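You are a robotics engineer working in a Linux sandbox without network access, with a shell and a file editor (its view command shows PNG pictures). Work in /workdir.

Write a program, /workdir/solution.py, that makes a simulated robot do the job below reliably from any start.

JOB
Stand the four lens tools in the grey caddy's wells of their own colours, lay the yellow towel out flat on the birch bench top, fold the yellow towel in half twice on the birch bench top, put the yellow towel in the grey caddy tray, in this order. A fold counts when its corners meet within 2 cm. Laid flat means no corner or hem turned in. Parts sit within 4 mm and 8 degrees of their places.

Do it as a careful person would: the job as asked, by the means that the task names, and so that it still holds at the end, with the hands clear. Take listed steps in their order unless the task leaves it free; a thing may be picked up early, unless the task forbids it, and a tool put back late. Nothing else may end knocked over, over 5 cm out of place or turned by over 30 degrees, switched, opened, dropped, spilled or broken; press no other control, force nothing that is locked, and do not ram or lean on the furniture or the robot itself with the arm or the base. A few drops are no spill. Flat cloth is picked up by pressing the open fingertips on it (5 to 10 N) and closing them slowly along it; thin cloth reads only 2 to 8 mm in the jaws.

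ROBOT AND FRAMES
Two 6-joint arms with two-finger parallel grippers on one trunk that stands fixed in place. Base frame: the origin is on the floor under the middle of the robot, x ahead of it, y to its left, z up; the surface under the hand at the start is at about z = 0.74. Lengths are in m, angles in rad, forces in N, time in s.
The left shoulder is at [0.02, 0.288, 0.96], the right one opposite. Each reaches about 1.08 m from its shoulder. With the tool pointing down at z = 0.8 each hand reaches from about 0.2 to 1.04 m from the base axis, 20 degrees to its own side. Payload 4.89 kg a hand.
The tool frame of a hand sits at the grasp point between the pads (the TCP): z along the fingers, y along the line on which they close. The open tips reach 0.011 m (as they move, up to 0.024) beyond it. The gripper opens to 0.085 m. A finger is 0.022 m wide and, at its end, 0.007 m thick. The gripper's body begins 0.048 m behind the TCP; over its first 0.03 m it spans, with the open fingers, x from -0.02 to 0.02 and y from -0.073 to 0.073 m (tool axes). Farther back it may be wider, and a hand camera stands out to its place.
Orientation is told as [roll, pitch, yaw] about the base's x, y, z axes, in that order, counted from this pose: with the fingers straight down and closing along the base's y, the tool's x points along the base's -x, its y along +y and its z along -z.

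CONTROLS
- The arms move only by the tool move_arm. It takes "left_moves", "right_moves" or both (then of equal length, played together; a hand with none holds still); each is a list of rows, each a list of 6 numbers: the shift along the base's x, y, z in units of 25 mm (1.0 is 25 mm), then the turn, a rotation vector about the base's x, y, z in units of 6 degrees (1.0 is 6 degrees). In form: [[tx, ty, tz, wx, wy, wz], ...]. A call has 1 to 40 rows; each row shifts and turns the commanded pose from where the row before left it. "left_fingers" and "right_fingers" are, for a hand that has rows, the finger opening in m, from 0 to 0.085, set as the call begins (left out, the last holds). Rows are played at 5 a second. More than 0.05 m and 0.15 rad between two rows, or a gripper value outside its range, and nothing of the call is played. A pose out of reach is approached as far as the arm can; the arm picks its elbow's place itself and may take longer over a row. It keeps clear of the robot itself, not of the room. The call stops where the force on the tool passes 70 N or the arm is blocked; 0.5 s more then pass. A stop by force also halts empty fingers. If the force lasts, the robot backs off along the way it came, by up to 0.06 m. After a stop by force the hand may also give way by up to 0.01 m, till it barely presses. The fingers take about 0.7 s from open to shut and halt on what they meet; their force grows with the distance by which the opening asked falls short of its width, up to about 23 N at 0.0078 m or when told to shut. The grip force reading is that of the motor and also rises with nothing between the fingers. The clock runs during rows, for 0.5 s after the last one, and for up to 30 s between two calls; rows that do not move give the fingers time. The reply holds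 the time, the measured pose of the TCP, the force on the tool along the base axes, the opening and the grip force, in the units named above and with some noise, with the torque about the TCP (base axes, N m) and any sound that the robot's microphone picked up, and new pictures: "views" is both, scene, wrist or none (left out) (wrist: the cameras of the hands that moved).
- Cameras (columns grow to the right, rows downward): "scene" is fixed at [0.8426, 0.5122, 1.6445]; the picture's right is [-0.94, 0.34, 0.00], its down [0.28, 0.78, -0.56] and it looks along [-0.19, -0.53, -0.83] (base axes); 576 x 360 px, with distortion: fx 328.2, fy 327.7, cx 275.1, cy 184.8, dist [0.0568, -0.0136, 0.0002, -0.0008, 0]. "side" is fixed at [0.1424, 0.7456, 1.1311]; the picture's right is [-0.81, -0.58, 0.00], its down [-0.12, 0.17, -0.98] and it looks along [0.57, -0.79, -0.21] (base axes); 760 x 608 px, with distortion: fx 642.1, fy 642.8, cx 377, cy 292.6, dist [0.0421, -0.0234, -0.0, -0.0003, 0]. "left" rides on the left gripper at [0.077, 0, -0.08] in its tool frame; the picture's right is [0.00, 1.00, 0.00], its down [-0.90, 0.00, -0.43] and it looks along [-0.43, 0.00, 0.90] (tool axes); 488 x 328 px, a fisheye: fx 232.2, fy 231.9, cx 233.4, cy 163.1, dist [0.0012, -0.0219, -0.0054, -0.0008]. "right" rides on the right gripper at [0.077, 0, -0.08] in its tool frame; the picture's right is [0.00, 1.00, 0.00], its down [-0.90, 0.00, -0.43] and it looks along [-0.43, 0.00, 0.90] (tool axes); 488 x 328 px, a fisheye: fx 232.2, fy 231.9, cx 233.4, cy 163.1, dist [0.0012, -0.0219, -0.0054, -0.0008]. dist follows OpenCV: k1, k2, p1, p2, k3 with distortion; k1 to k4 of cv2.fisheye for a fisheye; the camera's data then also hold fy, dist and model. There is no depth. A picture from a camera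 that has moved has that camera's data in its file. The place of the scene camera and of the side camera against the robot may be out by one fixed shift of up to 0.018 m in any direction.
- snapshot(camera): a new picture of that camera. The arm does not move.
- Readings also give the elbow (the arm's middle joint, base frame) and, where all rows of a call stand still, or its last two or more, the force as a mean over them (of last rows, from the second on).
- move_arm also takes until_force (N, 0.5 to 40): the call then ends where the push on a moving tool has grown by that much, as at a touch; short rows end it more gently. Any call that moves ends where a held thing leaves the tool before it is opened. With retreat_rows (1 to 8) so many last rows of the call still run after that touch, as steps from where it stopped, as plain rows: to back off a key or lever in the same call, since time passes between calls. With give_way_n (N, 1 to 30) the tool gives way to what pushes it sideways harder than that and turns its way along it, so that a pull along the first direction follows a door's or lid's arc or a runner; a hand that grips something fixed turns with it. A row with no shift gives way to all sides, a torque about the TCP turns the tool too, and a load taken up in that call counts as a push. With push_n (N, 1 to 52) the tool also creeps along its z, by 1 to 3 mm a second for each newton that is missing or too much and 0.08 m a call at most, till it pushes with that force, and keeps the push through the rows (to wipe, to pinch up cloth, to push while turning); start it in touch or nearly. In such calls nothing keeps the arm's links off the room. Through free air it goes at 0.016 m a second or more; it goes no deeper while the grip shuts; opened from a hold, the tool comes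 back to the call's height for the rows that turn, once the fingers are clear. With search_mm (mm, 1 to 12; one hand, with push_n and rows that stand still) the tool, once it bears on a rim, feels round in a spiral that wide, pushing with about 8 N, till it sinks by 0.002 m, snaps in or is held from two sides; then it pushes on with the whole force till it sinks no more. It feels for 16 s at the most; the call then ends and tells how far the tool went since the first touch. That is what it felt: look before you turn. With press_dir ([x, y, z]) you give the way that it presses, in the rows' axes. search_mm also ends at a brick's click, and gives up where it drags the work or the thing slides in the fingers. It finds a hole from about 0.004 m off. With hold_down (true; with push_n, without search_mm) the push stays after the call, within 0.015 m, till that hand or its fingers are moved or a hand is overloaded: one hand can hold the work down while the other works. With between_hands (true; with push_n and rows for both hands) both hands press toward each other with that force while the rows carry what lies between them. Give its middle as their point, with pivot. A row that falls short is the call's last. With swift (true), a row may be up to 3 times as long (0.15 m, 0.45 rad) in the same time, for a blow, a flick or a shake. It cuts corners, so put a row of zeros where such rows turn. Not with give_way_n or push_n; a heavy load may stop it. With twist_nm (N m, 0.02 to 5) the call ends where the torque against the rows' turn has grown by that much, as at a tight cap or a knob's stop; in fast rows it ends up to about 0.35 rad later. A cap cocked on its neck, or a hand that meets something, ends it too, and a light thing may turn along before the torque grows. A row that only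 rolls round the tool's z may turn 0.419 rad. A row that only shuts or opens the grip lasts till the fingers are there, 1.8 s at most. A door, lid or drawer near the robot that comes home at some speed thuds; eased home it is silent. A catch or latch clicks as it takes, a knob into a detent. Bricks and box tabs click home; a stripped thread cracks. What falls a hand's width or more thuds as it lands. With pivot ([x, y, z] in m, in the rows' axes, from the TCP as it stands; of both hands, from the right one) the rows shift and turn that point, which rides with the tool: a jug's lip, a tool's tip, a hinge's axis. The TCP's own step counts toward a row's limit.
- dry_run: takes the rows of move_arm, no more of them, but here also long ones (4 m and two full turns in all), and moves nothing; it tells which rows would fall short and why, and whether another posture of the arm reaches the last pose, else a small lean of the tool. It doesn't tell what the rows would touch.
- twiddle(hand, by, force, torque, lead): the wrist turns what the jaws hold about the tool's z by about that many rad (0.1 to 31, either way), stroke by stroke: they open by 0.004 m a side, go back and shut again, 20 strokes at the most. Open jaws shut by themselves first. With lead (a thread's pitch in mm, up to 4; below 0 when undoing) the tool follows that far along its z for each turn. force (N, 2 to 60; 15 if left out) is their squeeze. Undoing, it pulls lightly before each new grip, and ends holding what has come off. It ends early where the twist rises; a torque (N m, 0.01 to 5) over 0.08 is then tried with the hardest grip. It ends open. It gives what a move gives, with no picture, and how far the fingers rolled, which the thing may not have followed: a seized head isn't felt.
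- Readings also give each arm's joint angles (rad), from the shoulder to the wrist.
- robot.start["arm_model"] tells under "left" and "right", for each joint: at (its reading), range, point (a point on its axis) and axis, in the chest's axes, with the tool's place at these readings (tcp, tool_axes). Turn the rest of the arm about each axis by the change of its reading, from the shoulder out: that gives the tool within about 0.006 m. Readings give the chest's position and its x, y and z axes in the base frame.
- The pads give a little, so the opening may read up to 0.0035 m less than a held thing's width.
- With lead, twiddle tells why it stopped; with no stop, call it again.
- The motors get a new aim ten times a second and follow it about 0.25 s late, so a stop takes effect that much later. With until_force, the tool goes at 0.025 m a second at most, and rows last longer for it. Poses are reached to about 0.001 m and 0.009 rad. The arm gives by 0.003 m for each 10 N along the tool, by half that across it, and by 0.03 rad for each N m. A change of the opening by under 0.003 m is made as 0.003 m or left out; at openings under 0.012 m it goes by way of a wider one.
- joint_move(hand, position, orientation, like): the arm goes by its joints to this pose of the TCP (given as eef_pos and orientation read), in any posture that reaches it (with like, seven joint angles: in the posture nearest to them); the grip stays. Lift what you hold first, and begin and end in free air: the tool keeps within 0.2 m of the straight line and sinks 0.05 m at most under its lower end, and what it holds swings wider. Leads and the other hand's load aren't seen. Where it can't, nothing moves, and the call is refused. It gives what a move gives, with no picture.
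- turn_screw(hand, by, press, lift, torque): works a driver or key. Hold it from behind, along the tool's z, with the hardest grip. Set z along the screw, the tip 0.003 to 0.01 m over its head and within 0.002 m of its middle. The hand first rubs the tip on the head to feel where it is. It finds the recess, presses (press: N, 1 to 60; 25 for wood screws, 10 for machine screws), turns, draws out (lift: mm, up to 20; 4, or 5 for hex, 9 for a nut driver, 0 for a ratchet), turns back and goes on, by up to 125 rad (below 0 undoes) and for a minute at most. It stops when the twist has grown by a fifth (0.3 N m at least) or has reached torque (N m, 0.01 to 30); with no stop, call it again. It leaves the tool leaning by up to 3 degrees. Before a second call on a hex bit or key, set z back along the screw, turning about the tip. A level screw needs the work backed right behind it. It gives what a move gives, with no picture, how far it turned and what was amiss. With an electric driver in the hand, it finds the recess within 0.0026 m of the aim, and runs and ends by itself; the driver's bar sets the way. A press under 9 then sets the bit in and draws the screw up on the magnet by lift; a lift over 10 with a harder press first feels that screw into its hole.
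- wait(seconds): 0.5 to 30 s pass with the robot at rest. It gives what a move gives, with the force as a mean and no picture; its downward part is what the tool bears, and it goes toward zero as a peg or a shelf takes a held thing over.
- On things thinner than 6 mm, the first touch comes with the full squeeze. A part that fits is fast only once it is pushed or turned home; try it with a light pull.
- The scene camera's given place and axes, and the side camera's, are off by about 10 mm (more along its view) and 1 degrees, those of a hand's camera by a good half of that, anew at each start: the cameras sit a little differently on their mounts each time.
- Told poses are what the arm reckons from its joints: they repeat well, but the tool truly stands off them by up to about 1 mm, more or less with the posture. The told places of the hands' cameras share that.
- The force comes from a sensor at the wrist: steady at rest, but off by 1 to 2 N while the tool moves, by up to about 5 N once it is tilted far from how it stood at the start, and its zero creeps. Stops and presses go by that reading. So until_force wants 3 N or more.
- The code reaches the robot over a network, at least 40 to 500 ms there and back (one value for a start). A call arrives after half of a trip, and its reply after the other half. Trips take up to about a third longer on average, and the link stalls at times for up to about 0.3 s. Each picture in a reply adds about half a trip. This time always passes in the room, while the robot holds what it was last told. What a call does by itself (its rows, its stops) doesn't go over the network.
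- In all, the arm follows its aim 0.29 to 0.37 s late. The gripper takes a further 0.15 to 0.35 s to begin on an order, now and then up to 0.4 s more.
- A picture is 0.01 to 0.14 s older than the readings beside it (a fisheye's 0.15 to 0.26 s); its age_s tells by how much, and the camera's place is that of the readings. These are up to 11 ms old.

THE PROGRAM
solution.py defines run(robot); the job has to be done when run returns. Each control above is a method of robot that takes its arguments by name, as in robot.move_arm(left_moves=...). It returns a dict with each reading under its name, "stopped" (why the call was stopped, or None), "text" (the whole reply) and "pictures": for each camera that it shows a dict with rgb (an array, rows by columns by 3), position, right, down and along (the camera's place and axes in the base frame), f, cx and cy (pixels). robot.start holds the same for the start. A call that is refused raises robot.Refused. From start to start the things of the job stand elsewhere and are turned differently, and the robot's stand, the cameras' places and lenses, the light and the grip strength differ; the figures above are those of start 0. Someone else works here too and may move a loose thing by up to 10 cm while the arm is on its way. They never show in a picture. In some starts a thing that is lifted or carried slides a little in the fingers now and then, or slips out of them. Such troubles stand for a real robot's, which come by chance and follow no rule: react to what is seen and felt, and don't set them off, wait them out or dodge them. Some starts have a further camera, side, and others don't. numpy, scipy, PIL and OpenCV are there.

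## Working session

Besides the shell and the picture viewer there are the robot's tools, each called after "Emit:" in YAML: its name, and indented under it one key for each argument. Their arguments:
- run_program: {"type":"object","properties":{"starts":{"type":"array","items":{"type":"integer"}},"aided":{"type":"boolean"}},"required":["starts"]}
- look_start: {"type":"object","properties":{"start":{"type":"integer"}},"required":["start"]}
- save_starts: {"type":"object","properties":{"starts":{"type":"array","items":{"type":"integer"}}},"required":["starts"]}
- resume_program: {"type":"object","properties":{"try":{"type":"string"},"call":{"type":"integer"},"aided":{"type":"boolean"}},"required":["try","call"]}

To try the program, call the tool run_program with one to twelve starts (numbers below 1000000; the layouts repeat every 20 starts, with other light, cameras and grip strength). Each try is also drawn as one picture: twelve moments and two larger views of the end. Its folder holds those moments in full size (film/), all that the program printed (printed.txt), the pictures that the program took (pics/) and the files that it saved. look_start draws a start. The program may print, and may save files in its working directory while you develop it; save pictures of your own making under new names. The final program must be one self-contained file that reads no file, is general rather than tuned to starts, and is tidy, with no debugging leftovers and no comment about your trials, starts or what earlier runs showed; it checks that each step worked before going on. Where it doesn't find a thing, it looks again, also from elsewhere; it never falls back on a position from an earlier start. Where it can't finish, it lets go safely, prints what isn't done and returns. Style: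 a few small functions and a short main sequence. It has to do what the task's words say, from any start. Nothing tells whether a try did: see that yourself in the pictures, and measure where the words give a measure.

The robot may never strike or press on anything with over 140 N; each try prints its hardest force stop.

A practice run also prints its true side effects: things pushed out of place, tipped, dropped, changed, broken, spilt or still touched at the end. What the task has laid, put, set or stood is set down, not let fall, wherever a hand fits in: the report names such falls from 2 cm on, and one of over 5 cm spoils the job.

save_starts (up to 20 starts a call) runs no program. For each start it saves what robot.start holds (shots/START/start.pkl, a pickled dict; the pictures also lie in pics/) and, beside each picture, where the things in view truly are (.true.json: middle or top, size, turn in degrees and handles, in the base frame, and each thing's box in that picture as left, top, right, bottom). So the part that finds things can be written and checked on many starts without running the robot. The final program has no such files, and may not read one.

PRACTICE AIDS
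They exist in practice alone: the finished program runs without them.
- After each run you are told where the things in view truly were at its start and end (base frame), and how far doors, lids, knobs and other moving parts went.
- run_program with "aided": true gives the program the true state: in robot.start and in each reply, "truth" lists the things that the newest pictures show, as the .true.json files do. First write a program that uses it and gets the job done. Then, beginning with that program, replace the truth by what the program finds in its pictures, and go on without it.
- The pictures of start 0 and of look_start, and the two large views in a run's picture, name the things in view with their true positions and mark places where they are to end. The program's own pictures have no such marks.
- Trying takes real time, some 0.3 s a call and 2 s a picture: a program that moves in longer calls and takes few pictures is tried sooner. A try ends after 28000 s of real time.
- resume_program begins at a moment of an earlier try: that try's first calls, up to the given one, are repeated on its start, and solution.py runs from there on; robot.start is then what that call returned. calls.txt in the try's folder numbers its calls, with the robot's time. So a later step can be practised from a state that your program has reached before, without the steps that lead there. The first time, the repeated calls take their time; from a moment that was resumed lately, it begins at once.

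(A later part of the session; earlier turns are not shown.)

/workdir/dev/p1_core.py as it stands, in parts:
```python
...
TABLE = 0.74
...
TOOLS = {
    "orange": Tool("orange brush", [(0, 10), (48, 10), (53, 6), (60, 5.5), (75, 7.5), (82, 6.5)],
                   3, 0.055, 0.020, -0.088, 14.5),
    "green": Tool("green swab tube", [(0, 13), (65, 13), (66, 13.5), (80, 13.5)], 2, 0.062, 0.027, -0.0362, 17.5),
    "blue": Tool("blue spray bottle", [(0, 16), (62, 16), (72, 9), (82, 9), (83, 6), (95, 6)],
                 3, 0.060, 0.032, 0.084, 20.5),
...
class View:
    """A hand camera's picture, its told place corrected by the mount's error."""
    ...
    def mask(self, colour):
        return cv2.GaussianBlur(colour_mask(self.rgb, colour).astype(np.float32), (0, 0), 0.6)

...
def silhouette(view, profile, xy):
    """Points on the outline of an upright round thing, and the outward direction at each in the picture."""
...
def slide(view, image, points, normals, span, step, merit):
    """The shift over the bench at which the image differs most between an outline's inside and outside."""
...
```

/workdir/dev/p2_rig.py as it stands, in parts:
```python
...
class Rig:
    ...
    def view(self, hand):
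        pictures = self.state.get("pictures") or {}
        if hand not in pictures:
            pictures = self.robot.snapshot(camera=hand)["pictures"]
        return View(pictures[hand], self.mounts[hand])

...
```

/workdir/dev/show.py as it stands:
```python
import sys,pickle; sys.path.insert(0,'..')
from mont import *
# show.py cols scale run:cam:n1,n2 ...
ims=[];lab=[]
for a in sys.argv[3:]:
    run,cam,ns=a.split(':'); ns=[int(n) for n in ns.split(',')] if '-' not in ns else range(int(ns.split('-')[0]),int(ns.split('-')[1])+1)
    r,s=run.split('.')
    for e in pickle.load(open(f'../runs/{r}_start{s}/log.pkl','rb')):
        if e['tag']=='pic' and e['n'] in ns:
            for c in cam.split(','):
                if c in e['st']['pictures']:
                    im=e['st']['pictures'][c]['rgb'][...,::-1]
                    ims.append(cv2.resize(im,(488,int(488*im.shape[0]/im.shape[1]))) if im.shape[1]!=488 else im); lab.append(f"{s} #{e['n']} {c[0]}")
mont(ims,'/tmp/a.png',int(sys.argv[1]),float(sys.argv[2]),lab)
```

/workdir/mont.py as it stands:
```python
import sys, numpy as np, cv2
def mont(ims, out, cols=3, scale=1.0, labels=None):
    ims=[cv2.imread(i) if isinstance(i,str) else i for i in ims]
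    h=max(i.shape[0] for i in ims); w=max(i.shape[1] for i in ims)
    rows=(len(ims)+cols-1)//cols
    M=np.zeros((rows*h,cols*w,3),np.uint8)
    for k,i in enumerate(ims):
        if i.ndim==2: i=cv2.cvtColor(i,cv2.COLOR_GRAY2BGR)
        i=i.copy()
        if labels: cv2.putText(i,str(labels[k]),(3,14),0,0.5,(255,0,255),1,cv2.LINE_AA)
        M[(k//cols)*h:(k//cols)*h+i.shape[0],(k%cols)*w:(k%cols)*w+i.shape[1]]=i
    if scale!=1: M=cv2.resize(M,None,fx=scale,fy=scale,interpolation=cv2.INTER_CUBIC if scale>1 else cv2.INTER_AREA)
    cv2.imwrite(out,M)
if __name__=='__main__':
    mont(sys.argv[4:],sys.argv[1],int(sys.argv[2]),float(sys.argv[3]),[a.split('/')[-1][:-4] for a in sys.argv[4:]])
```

```bash
cd /workdir/dev; for r in 017 018; do grep -vE "^#([1-4]|7|9|1.) " ../runs/${r}_start8/dbg.txt | cut -c1-140; done; python3 show.py 4 0.75 017.8:left:3,5,7,8,10,12,13,14 018.8:left:3,5,7,8,10,12,13,14
```

```text
      towel [[0.851, 0.226, 0.744], [0.849, 0.224, 0.743], [0.838, 0.224, 0.741], [0.847, 0.206, 0.744]] 0.764 0.27
[0.1512, 0.1471, 0.1524, 0.147] [array([0.85050669, 0.21695262]), array([0.85301532, 0.06577817]), array([0.70592435, 0.06703804]), array([0
#5 t=320.9 r=36 3 L [0.7798, 0.0845, 0.7674] [0, 0, 0] F[-0.3, 0.8, 8.2] w0.0097/31 {'push_n': 8, 'press_dir': [0, 0, -1], 'views': 'wrist',
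      towel [[0.858, 0.201, 0.745], [0.857, 0.201, 0.743], [0.847, 0.203, 0.741], [0.854, 0.184, 0.744]] 0.773 0.23
#6 t=322.2 r=45 2 L [0.7792, 0.0847, 0.783] [0, 0, 0] F[-0.3, -0.1, -0.6] w0.0089/28 {'views': 'both'}
      towel [[0.859, 0.205, 0.745], [0.858, 0.205, 0.743], [0.848, 0.206, 0.741], [0.854, 0.187, 0.744]] 0.784 0.24
      towel [[0.865, 0.18, 0.744], [0.863, 0.179, 0.742], [0.852, 0.181, 0.741], [0.856, 0.16, 0.745]] 0.854 0.17
#8 t=325.9 r=72 5 L [0.78, 0.1458, 0.9292] [0, 0, 0] F[-0.3, -0.2, -0.2] w0.0084/27 {'views': 'both'}
      towel [[0.862, 0.151, 0.785], [0.852, 0.141, 0.779], [0.844, 0.134, 0.775], [0.826, 0.116, 0.779]] 0.929 0.08
      towel [[0.862, 0.206, 0.755], [0.851, 0.194, 0.748], [0.844, 0.189, 0.744], [0.828, 0.173, 0.749]] 0.898 0.09
      towel [[0.858, 0.221, 0.741], [0.849, 0.199, 0.742], [0.847, 0.194, 0.741], [0.822, 0.169, 0.744]] 0.842 0.17
      towel [[0.859, 0.213, 0.741], [0.85, 0.205, 0.742], [0.848, 0.201, 0.741], [0.823, 0.169, 0.745]] 0.793 0.23
      towel [[0.86, 0.196, 0.742], [0.852, 0.194, 0.742], [0.85, 0.191, 0.741], [0.823, 0.159, 0.747]] 0.777 0.25
      towel [[0.86, 0.198, 0.742], [0.852, 0.195, 0.742], [0.85, 0.192, 0.741], [0.824, 0.159, 0.747]] 0.769 0.26
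SHOT [9, 4, 42, 53, 12, 46]
      towel [[0.851, 0.226, 0.744], [0.849, 0.224, 0.743], [0.838, 0.224, 0.741], [0.847, 0.206, 0.744]] 0.764 0.27
[0.1498, 0.1485, 0.1522, 0.1474] [array([0.85125099, 0.21633066]), array([0.85392256, 0.06651072]), array([0.70545479, 0.06784526]), array([
#5 t=321.3 r=48 3 L [0.8331, 0.2076, 0.768] [0, 0, -45] F[-1.0, -1.5, 7.5] w0.0035/35 {'push_n': 8, 'press_dir': [0, 0, -1], 'views': 'wrist
      towel [[0.834, 0.208, 0.744], [0.841, 0.216, 0.742], [0.844, 0.226, 0.741], [0.856, 0.213, 0.741]] 0.771 0.24
#6 t=322.6 r=62 2 L [0.8327, 0.2086, 0.7841] [0, 0, -45] F[-0.1, -0.2, -0.4] w0.0035/35 {'views': 'both'}
      towel [[0.833, 0.209, 0.76], [0.837, 0.213, 0.75], [0.85, 0.234, 0.747], [0.859, 0.216, 0.748]] 0.786 0.25
      towel [[0.813, 0.187, 0.83], [0.817, 0.19, 0.819], [0.85, 0.234, 0.747], [0.859, 0.217, 0.748]] 0.854 0.24
#8 t=326.7 r=103 7 L [0.7908, 0.1656, 0.9838] [0, 0, -45] F[0.1, -0.4, -0.7] w0.0035/35 {'views': 'both'}
      towel [[0.791, 0.166, 0.96], [0.795, 0.169, 0.949], [0.852, 0.242, 0.744], [0.864, 0.226, 0.751]] 0.984 0.16
      towel [[0.714, 0.089, 0.93], [0.718, 0.092, 0.919], [0.853, 0.153, 0.746], [0.855, 0.13, 0.75]] 0.954 0.2
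      towel [[0.767, 0.142, 0.845], [0.771, 0.145, 0.835], [0.853, 0.153, 0.746], [0.857, 0.129, 0.748]] 0.87 0.23
      towel [[0.827, 0.202, 0.77], [0.831, 0.205, 0.76], [0.855, 0.154, 0.746], [0.858, 0.131, 0.747]] 0.796 0.27
      towel [[0.84, 0.217, 0.751], [0.844, 0.22, 0.741], [0.86, 0.164, 0.744], [0.865, 0.142, 0.745]] 0.777 0.27
      towel [[0.853, 0.229, 0.753], [0.865, 0.232, 0.741], [0.86, 0.164, 0.743], [0.865, 0.142, 0.745]] 0.775 0.29
      towel [[0.86, 0.234, 0.741], [0.865, 0.231, 0.741], [0.86, 0.164, 0.742], [0.865, 0.142, 0.745]] 0.772 0.29
SHOT [6, 67, 23, 92, 70, 89]
```

View /tmp/a.png

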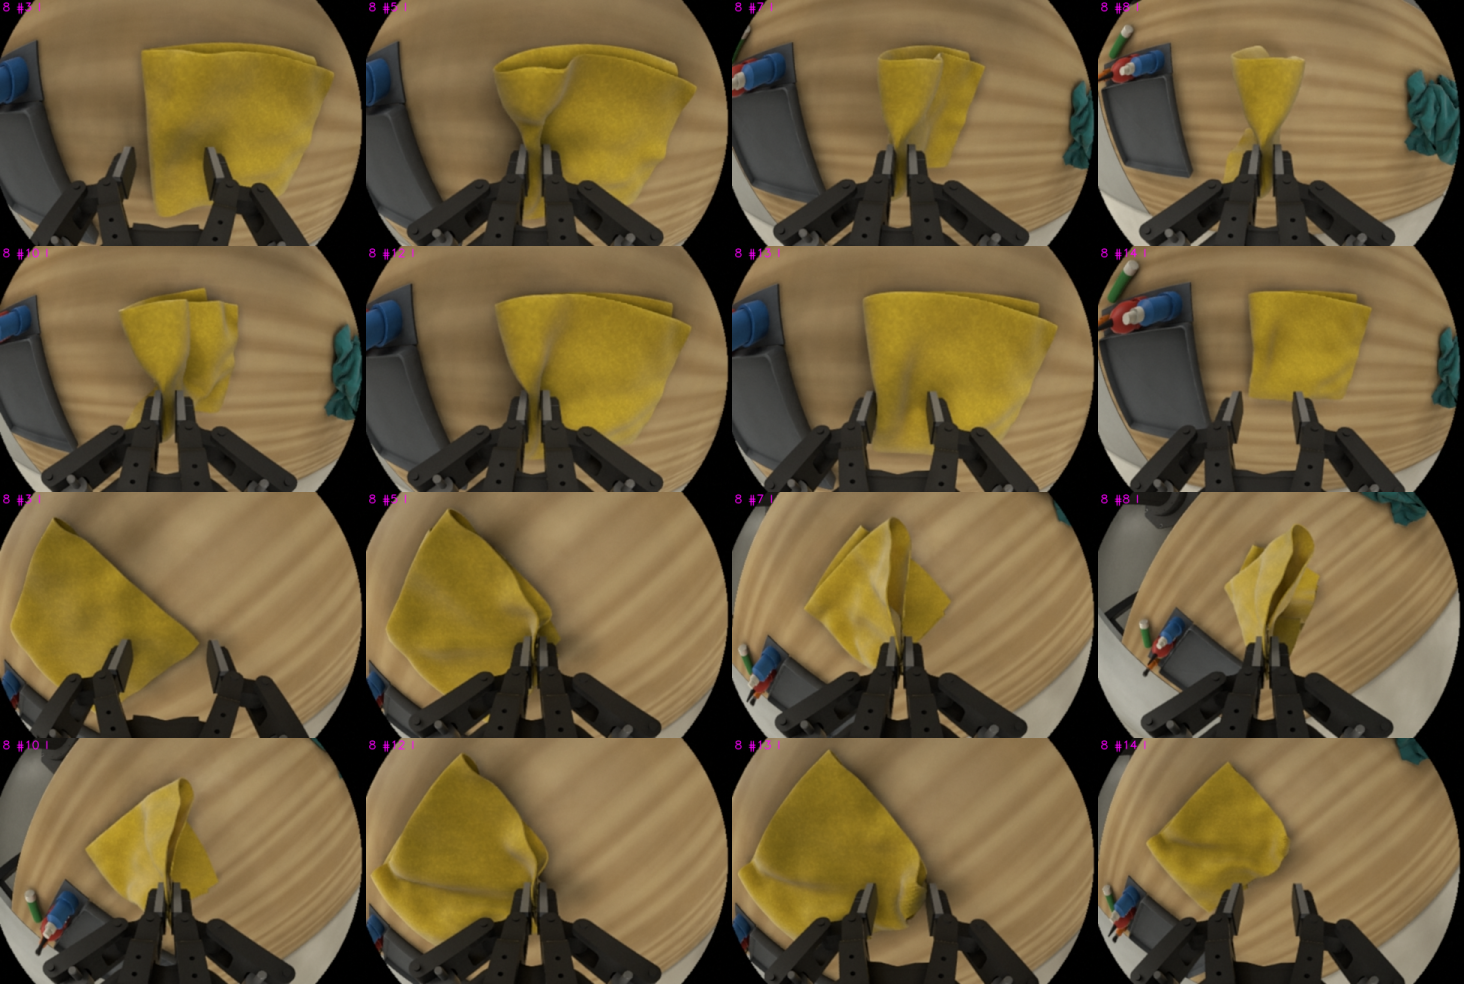

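```bash
cd /workdir/dev; cat > t2.py <<'E'
import sys,pickle,glob,time; sys.path.insert(0,'..')
dbg=print; keep=lambda *a,**k:None
exec(''.join(open(f).read() for f in 'p1_core.py p2_rig.py p3_tools.py'.split()))
def see_held(view, colour, position):
    tool, image, found = TOOLS[colour], view.mask(colour), []
    for sag in np.arange(-0.004, 0.042, 0.002):
        foot = position[2] - TABLE - tool.grip_height - sag
        points, normals = silhouette(view, np.array(tool.profile[:tool.coloured]) + [1000 * foot, 0], position[:2])
        shift, share = slide(view, image, points, 2 * normals, 0.004, 0.001, lambda d: d)
        found.append((share, sag, *shift))
    return max(found)
rows=[]
for run in sorted(glob.glob('../runs/008_start*')):
    L=pickle.load(open(run+'/log.pkl','rb')); m=[e for e in L if e['tag']=='mounts'][0]
    for e in L:
        if e['tag']=='mounts': break
        if e['tag']!='pic' or 'right' not in e['st']['pictures']: continue
        st=e['st']
        if st['right_gripper_force']<10 or st['right_gripper_width']<0.01: continue
        p=np.array(st['right_eef_pos'])
        for c,t in TOOLS.items():
            tr=next((x for x in st['truth'] if x['name']==t.name),None)
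            if tr and np.linalg.norm(np.array(tr['centre'][:2])-p[:2])<0.012:
                v=View(st['pictures']['right'],m['mounts']['right']); t0=time.time(); r=see_held(v,c,p)
                sag=p[2]-t.grip_height-tr['foot_top_z'][0]
                rows.append((run[-2:],e['n'],c,sag,r[1],r[0],tr['tilt'],np.array(tr['centre'][:2])-p[:2],np.array(r[2:]),time.time()-t0))
for c in TOOLS:
    R=[r for r in rows if r[2]==c]; d=np.array([r[4]-r[3] for r in R])*1e3
    print(c,len(R),'err mean %.1f sd %.1f min %.1f max %.1f'%(d.mean(),d.std(),d.min(),d.max()),'share',np.percentile([r[5] for r in R],[0,10,50]).round(2),'t',np.mean([r[-1] for r in R]).round(2), 'xyerr',np.abs([r[7]-r[8] for r in R]).mean(0).round(4), 'xy',np.abs([r[7] for r in R]).mean(0).round(4))
seen=set()
for r in rows:
    if (abs(r[3])>0.004 or abs(r[4]-r[3])>0.005) and (r[0],r[2],round(r[3],2)) not in seen: seen.add((r[0],r[2],round(r[3],2))); print(r[0],r[1],r[2],'sag %.1f est %.1f share %.2f tilt %d'%(r[3]*1e3,r[4]*1e3,r[5],r[6]),r[7].round(4),r[8].round(4))
E
python3 t2.py
```

```text
orange 52 err mean 6.7 sd 3.4 min 0.6 max 17.7 share [0.46 0.49 0.74] t 0.17 xyerr [0.0022 0.0018] xy [0.0006 0.0005]
green 50 err mean 5.9 sd 7.4 min -3.8 max 29.8 share [0.25 0.33 0.43] t 0.18 xyerr [0.0017 0.0014] xy [0.0006 0.0005]
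blue 62 err mean 4.6 sd 4.0 min -0.7 max 20.3 share [0.32 0.39 0.59] t 0.19 xyerr [0.003  0.0007] xy [0.0009 0.0004]
red 50 err mean 7.7 sd 5.2 min -0.9 max 28.4 share [0.38 0.43 0.47] t 0.18 xyerr [0.0036 0.0021] xy [0.0006 0.0005]
20 16 orange sag 0.1 est 10.0 share 0.76 tilt 0 [0.0002 0.    ] [ 0.003 -0.004]
20 32 green sag -0.2 est 10.0 share 0.33 tilt 0 [0.0001 0.0001] [-0.001  0.001]
20 39 blue sag 0.9 est 6.0 share 0.65 tilt 0 [-0.001   0.0003] [0.004 0.   ]
20 49 red sag 0.6 est 8.0 share 0.46 tilt 0 [-0.0001  0.    ] [0.004 0.   ]
21 16 orange sag -0.3 est 10.0 share 0.78 tilt 0 [0.0004 0.0007] [0.003 0.004]
21 27 green sag -0.5 est 10.0 share 0.39 tilt 1 [ 0.0005 -0.0012] [ 0.004 -0.004]
21 49 red sag 0.9 est 8.0 share 0.45 tilt 0 [0.0001 0.0002] [0.004 0.002]
22 16 orange sag 0.7 est 10.0 share 0.73 tilt 0 [-0.0011  0.0003] [0.001 0.003]
22 32 green sag 0.2 est 30.0 share 0.35 tilt 0 [-0.0001 -0.0002] [-0.004  0.   ]
22 42 blue sag 21.7 est 28.0 share 0.72 tilt 1 [-0.0016  0.001 ] [0.003 0.001]
22 95 red sag 0.5 est 8.0 share 0.47 tilt 0 [-0.0008  0.0011] [0.004 0.003]
23 18 orange sag -0.2 est 6.0 share 0.77 tilt 1 [0.0005 0.    ] [0.004 0.002]
23 35 green sag -0.3 est 6.0 share 0.32 tilt 0 [-0.0002  0.0002] [-0.003  0.003]
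23 46 blue sag -0.3 est 20.0 share 0.34 tilt 0 [-0.0012  0.0002] [0.002 0.002]
23 52 red sag 0.0 est 8.0 share 0.51 tilt 0 [-0.0017  0.0005] [0.004 0.   ]
24 18 orange sag -0.1 est 6.0 share 0.77 tilt 0 [ 0.     -0.0002] [0.003 0.   ]
24 32 green sag 0.0 est 8.0 share 0.32 tilt 0 [-0.0005 -0.0001] [-0.002  0.002]
24 49 red sag 1.8 est 10.0 share 0.46 tilt 0 [0.0002 0.0001] [0.004 0.   ]
25 16 orange sag 0.8 est 8.0 share 0.65 tilt 0 [0.0007 0.001 ] [0.001 0.004]
25 35 green sag -0.2 est 8.0 share 0.33 tilt 0 [ 0.0015 -0.0009] [-0.001  0.002]
25 41 blue sag 0.7 est 6.0 share 0.55 tilt 0 [ 0.0013 -0.0002] [0.003 0.001]
25 52 red sag 1.1 est 8.0 share 0.43 tilt 0 [0.0005 0.0002] [0.004 0.001]
26 17 orange sag 0.5 est 8.0 share 0.74 tilt 0 [0.0008 0.0004] [ 0.004 -0.001]
26 33 green sag 0.8 est 8.0 share 0.50 tilt 0 [-0.0007  0.0005] [ 0.    -0.004]
26 49 blue sag -0.6 est 8.0 share 0.39 tilt 0 [0.     0.0001] [-0.002  0.   ]
26 55 red sag 0.9 est 8.0 share 0.50 tilt 0 [-0.0007  0.0001] [ 0.004 -0.001]
27 17 orange sag 0.3 est 6.0 share 0.75 tilt 0 [0.0003 0.0004] [0.002 0.   ]
27 27 green sag 0.3 est 6.0 share 0.41 tilt 0 [0.0011 0.0005] [ 0.004 -0.001]
27 52 red sag 1.8 est 8.0 share 0.53 tilt 1 [-0.0001  0.0004] [0.002 0.001]
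28 27 green sag 0.3 est 6.0 share 0.45 tilt 0 [ 0.0011 -0.0001] [ 0.003 -0.001]
28 49 red sag 1.3 est 8.0 share 0.45 tilt 0 [ 0.0011 -0.0003] [0.004 0.001]
29 16 orange sag 0.6 est 12.0 share 0.60 tilt 0 [ 0.0016 -0.0011] [ 0.003 -0.004]
29 27 green sag 0.1 est 8.0 share 0.39 tilt 0 [ 0.0008 -0.0012] [0.004 0.   ]
29 39 blue sag 0.4 est 6.0 share 0.63 tilt 0 [ 0.0002 -0.0004] [0.003 0.   ]
29 49 red sag 1.4 est 8.0 share 0.47 tilt 0 [ 0.0007 -0.0011] [0.004 0.   ]
30 16 orange sag 0.8 est 6.0 share 0.72 tilt 0 [-0.0001 -0.0011] [ 0.003 -0.002]
30 32 green sag 0.6 est 6.0 share 0.62 tilt 0 [0.0001 0.0003] [0.002 0.001]
30 41 blue sag 0.8 est 6.0 share 0.50 tilt 0 [-0.0006 -0.0004] [ 0.004 -0.001]
30 52 red sag 1.7 est 10.0 share 0.38 tilt 0 [-0.0012  0.0002] [0.004 0.001]
31 16 orange sag -0.5 est 8.0 share 0.78 tilt 0 [-0.0013 -0.0002] [0.003 0.003]
31 32 green sag 0.3 est 12.0 share 0.42 tilt 0 [-0.0004  0.0008] [-0.001  0.001]
31 40 blue sag 0.7 est 6.0 share 0.63 tilt 0 [-0.0004  0.0006] [0.003 0.   ]
31 49 red sag 0.6 est 8.0 share 0.42 tilt 0 [0.0003 0.0008] [0.004 0.   ]
```

```bash
cd /workdir/dev; ls -la; cat mk.sh; cat p1_core.py
```

```text
total 164
drwxr-xr-x 3 agent agent  4096 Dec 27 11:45 .
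drwxr-xr-x 8 agent agent  4096 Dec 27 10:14 ..
-rw-r--r-- 1 agent agent  2351 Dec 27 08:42 base.py
-rw-r--r-- 1 agent agent   597 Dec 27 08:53 c1.py
-rw-r--r-- 1 agent agent  1016 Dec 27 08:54 c2.py
-rw-r--r-- 1 agent agent   797 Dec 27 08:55 c3.py
-rw-r--r-- 1 agent agent  2641 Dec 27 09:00 c4.py
-rw-r--r-- 1 agent agent  2460 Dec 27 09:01 c5.py
-rw-r--r-- 1 agent agent  2153 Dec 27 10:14 dbg.py
-rw-r--r-- 1 agent agent  1337 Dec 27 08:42 e1.py
-rw-r--r-- 1 agent agent  1743 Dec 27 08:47 e2.py
-rw-r--r-- 1 agent agent  1118 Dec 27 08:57 e3.py
-rw-r--r-- 1 agent agent   270 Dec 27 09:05 e4.py
-rw-r--r-- 1 agent agent  1021 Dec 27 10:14 e5.py
-rw-r--r-- 1 agent agent  1006 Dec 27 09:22 inhand.py
-rwxr-xr-x 1 agent agent   195 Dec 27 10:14 mk.sh
-rw-r--r-- 1 agent agent  5187 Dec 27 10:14 mock.py
drwxr-xr-x 2 agent agent  4096 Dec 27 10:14 old
-rw-r--r-- 1 agent agent  7862 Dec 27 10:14 p1_core.py
-rw-r--r-- 1 agent agent  4059 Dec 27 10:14 p2_rig.py
-rw-r--r-- 1 agent agent 10862 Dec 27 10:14 p3_tools.py
-rw-r--r-- 1 agent agent 17495 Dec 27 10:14 p4_cloth.py
-rw-r--r-- 1 agent agent  2518 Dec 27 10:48 pstat.py
-rw-r--r-- 1 agent agent  2063 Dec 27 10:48 rounds.py
-rw-r--r-- 1 agent agent   774 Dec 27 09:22 show.py
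-rw-r--r-- 1 agent agent   759 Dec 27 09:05 t1.py
-rw-r--r-- 1 agent agent  2222 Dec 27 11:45 t2.py
-rw-r--r-- 1 agent agent  1358 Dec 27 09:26 x1.py
-rw-r--r-- 1 agent agent  1744 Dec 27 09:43 x2.py
-rw-r--r-- 1 agent agent   249 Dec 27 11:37 x3.py
-rw-r--r-- 1 agent agent  4414 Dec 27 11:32 xb.py
-rw-r--r-- 1 agent agent   875 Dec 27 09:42 zoom.py
#!/bin/bash
cd /workdir/dev; cat p1_core.py p2_rig.py p3_tools.py p4_cloth.py "$@" dbg.py > ../solution.py; python3 -m pyflakes ../solution.py 2>/dev/null || python3 -m py_compile ../solution.py
"""Stow four lens tools in the caddy, spread the towel, fold it twice and lay it in the tray."""
import collections
import functools
import itertools

import cv2
import numpy as np
from scipy.optimize import least_squares
from scipy.spatial.transform import Rotation

TABLE = 0.74
DOWN = np.diag([-1.0, 1.0, -1.0])
SIDE = {"left": 1, "right": -1}
BOTH = ("left", "right")
TRAVEL = 0.16  # height of the TCP at which the fingers pass over everything on the bench

# Profiles are (height, radius) in mm, the first `coloured` points of them in the tool's colour.
Tool = collections.namedtuple("Tool", "name profile coloured grip_height grip_width well_offset well_radius")
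TOOLS = {
    "orange": Tool("orange brush", [(0, 10), (48, 10), (53, 6), (60, 5.5), (75, 7.5), (82, 6.5)],
                   3, 0.055, 0.020, -0.088, 14.5),
    "green": Tool("green swab tube", [(0, 13), (65, 13), (66, 13.5), (80, 13.5)], 2, 0.062, 0.027, -0.0362, 17.5),
    "blue": Tool("blue spray bottle", [(0, 16), (62, 16), (72, 9), (82, 9), (83, 6), (95, 6)],
                 3, 0.060, 0.032, 0.084, 20.5),
    "red": Tool("red blower", [(0, 20), (20, 20), (40, 23), (55, 20.5), (66, 15), (75, 7), (77, 5), (112, 2)],
                6, 0.067, 0.046, 0.024, 25),
}
WELL_FLOOR, WELL_RIM = 0.003, 0.0265
TRAY_OFFSET = 0.142  # from the row of wells to the middle of the tray
TOWEL = 0.312


class GiveUp(Exception):
    """A step cannot be finished."""


def unit(v):
    return np.asarray(v, float) / max(np.linalg.norm(v), 1e-9)


def turn(axis, degrees):
    return Rotation.from_rotvec(unit(axis) * np.radians(degrees)).as_matrix()


def direction(degrees):
    return np.array([np.cos(np.radians(degrees)), np.sin(np.radians(degrees))])


def wrap(degrees, middle=0):
    return (degrees - middle + 180) % 360 - 180 + middle


def heading(v):
    return np.degrees(np.arctan2(v[1], v[0]))


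def above(xy, height):
    return np.array([xy[0], xy[1], TABLE + height])


def upright(yaw=0.0):
    return turn([0, 0, 1], yaw) @ DOWN


# ---------------------------------------------------------------- cameras

def balanced(rgb):
    """The picture's colours, scaled so that the birch top has its usual tint and a green of 1."""
    rgb = cv2.GaussianBlur(rgb.astype(np.float32), (0, 0), 0.6) + 4
    warm, yellow = np.log(rgb[..., 0] / rgb[..., 1]), np.log(rgb[..., 1] / rgb[..., 2])
    wood = (abs(warm - 0.19) < 0.14) & (abs(yellow - 0.38) < 0.18) & (rgb[..., 1] > 50)
    if wood.sum() < 500:
        return rgb / 160
    tint = np.exp([np.median(warm[wood]) - 0.19, 0, 0.38 - np.median(yellow[wood])])
    return rgb / (tint * np.median(rgb[..., 1][wood])).astype(np.float32)


def colour_mask(rgb, colour):
    r, g, b = rgb[..., 0], rgb[..., 1], rgb[..., 2]
    tests = {
        "red": lambda: (r > 1.7 * g) & (g - b < 0.25 * (r - b)) & (r - g > 0.1),
        "orange": lambda: (r > 1.5 * g) & (g - b > 0.27 * (r - b)) & (r > 2.7 * b) & (r - g > 0.15),
        "green": lambda: (g > 1.2 * r) & (g > 1.2 * b) & (g - r > 0.05),
        "blue": lambda: (b > 1.5 * r) & (b > 1.2 * g) & (b - r > 0.1),
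        "yellow": lambda: (g > 1.9 * b) & (r > g) & (r < 1.4 * g) & (g > 0.15),
        "teal": lambda: (g > 1.5 * r) & (b < 1.2 * g) & (g < 1.2 * b) & (g - r > 0.06),
        "wood": lambda: (r > 1.08 * g) & (r < 1.4 * g) & (g > 1.25 * b) & (g < 1.9 * b) & (g > 0.3),
    }
    return tests[colour]().astype(np.uint8)


def sample(image, pixels):
    flat = np.asarray(pixels, np.float32).reshape(-1, pixels.shape[-2], 2)
    values = cv2.remap(image, flat, None, cv2.INTER_LINEAR)
    return values.reshape(pixels.shape[:-1] + image.shape[2:])


class View:
    """A hand camera's picture, its told place corrected by the mount's error."""

    def __init__(self, picture, mount):
        self.picture = picture
        told = np.array([picture[k] for k in ("right", "down", "along")], float)
        self.axes = Rotation.from_rotvec(mount[:3]).as_matrix() @ told
        self.place = np.array(picture["position"], float) + told.T @ mount[3:]
        self.lens = np.array([[picture["f"], 0, picture["cx"]], [0, picture["fy"], picture["cy"]], [0, 0, 1]])
        self.dist = np.array(picture["dist"], float)

    def rgb(self):
        return balanced(self.picture["rgb"])

    def mask(self, colour):
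        return cv2.GaussianBlur(colour_mask(self.rgb, colour).astype(np.float32), (0, 0), 0.6)

    def project(self, points):
        local = (np.asarray(points, float) - self.place) @ self.axes.T
        radial = np.maximum(np.hypot(local[..., 0], local[..., 1]), 1e-9)
        angle = np.arctan2(radial, local[..., 2])
        bent = np.where(angle < 1.2, angle * np.polyval([*self.dist[::-1], 1], angle ** 2), 9)
        return local[..., :2] * (bent / radial)[..., None] * self.lens.diagonal()[:2] + self.lens[:2, 2]

    def rays(self, pixels):
        flat = cv2.fisheye.undistortPoints(np.asarray(pixels, float).reshape(-1, 1, 2), self.lens, self.dist)[:, 0]
        return np.c_[flat, np.ones(len(flat))] @ self.axes

    def hit(self, pixels, height):
        rays = self.rays(pixels)
        return self.place[:2] + rays[:, :2] * ((TABLE + height - self.place[2]) / rays[:, 2:])

    def blobs(self, colour, height):
        """Where patches of a colour would lie if they were at this height."""
        _, _, stats, centres = cv2.connectedComponentsWithStats(colour_mask(self.rgb, colour))
        centres = centres[1:][stats[1:, 4] >= 20]
        return [xy for xy in (self.hit(centres, height) if len(centres) else [])
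                if np.linalg.norm(xy - self.place[:2]) < 1.6 * (self.place[2] - TABLE)]


def silhouette(view, profile, xy):
    """Points on the outline of an upright round thing, and the outward direction at each in the picture."""
    profile = np.array(profile) / 1000
    heights = np.linspace(profile[0, 0], profile[-1, 0], 30)
    radii = np.interp(heights, *profile.T)
    angles = np.linspace(0, 2 * np.pi, 96, endpoint=False)
    outward = np.tile(np.c_[np.cos(angles), np.sin(angles), 0 * angles], (len(heights), 1))
    points = above(xy, 0) + outward * np.repeat(radii, 96)[:, None] + np.outer(np.repeat(heights, 96), [0, 0, 1])
    rays = points - view.place
    passing = view.place[:2] + rays[:, None, :2] * ((TABLE + heights - view.place[2]) / rays[:, 2:])[..., None]
    free = np.flatnonzero((np.linalg.norm(passing - xy, axis=2) - radii).min(axis=1) > -0.00003)
    free = free[np.unique(np.round(view.project(points[free]) / 2), axis=0, return_index=True)[1]]
    normals = view.project(points[free] + 0.001 * outward[free]) - view.project(points[free])
    return points[free], normals / (np.linalg.norm(normals, axis=1, keepdims=True) + 1e-9)


def slide(view, image, points, normals, span, step, merit):
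    """The shift over the bench at which the image differs most between an outline's inside and outside."""
    steps = np.arange(-span, span + step / 2, step)
    shifts = np.array([(x, y, 0) for x in steps for y in steps])
    pixels = view.project(points + shifts[:, None])
    scores = merit(sample(image, pixels - normals) - sample(image, pixels + normals)).mean(axis=1)
    return shifts[scores.argmax(), :2], float(scores.max())


def locate(view, colour, profile, xy, span, coloured=None):
    """A round thing's place near xy, and the share of its coloured outline that shows."""
    points, normals = silhouette(view, coloured or profile, xy)
    shift, share = slide(view, view.mask(colour), points, 2 * normals, span, 0.0012, lambda d: d)
    image = np.sqrt(view.rgb)
    image -= 0.7 * image.mean(axis=2, keepdims=True)
    for span, step in ((0.003, 0.0005), (0.0006, 0.00015)):
        shift += slide(view, image, *silhouette(view, profile, xy + shift), span, step,
                       lambda d: np.linalg.norm(d, axis=-1) ** 0.5)[0]
    return xy + shift, share
```

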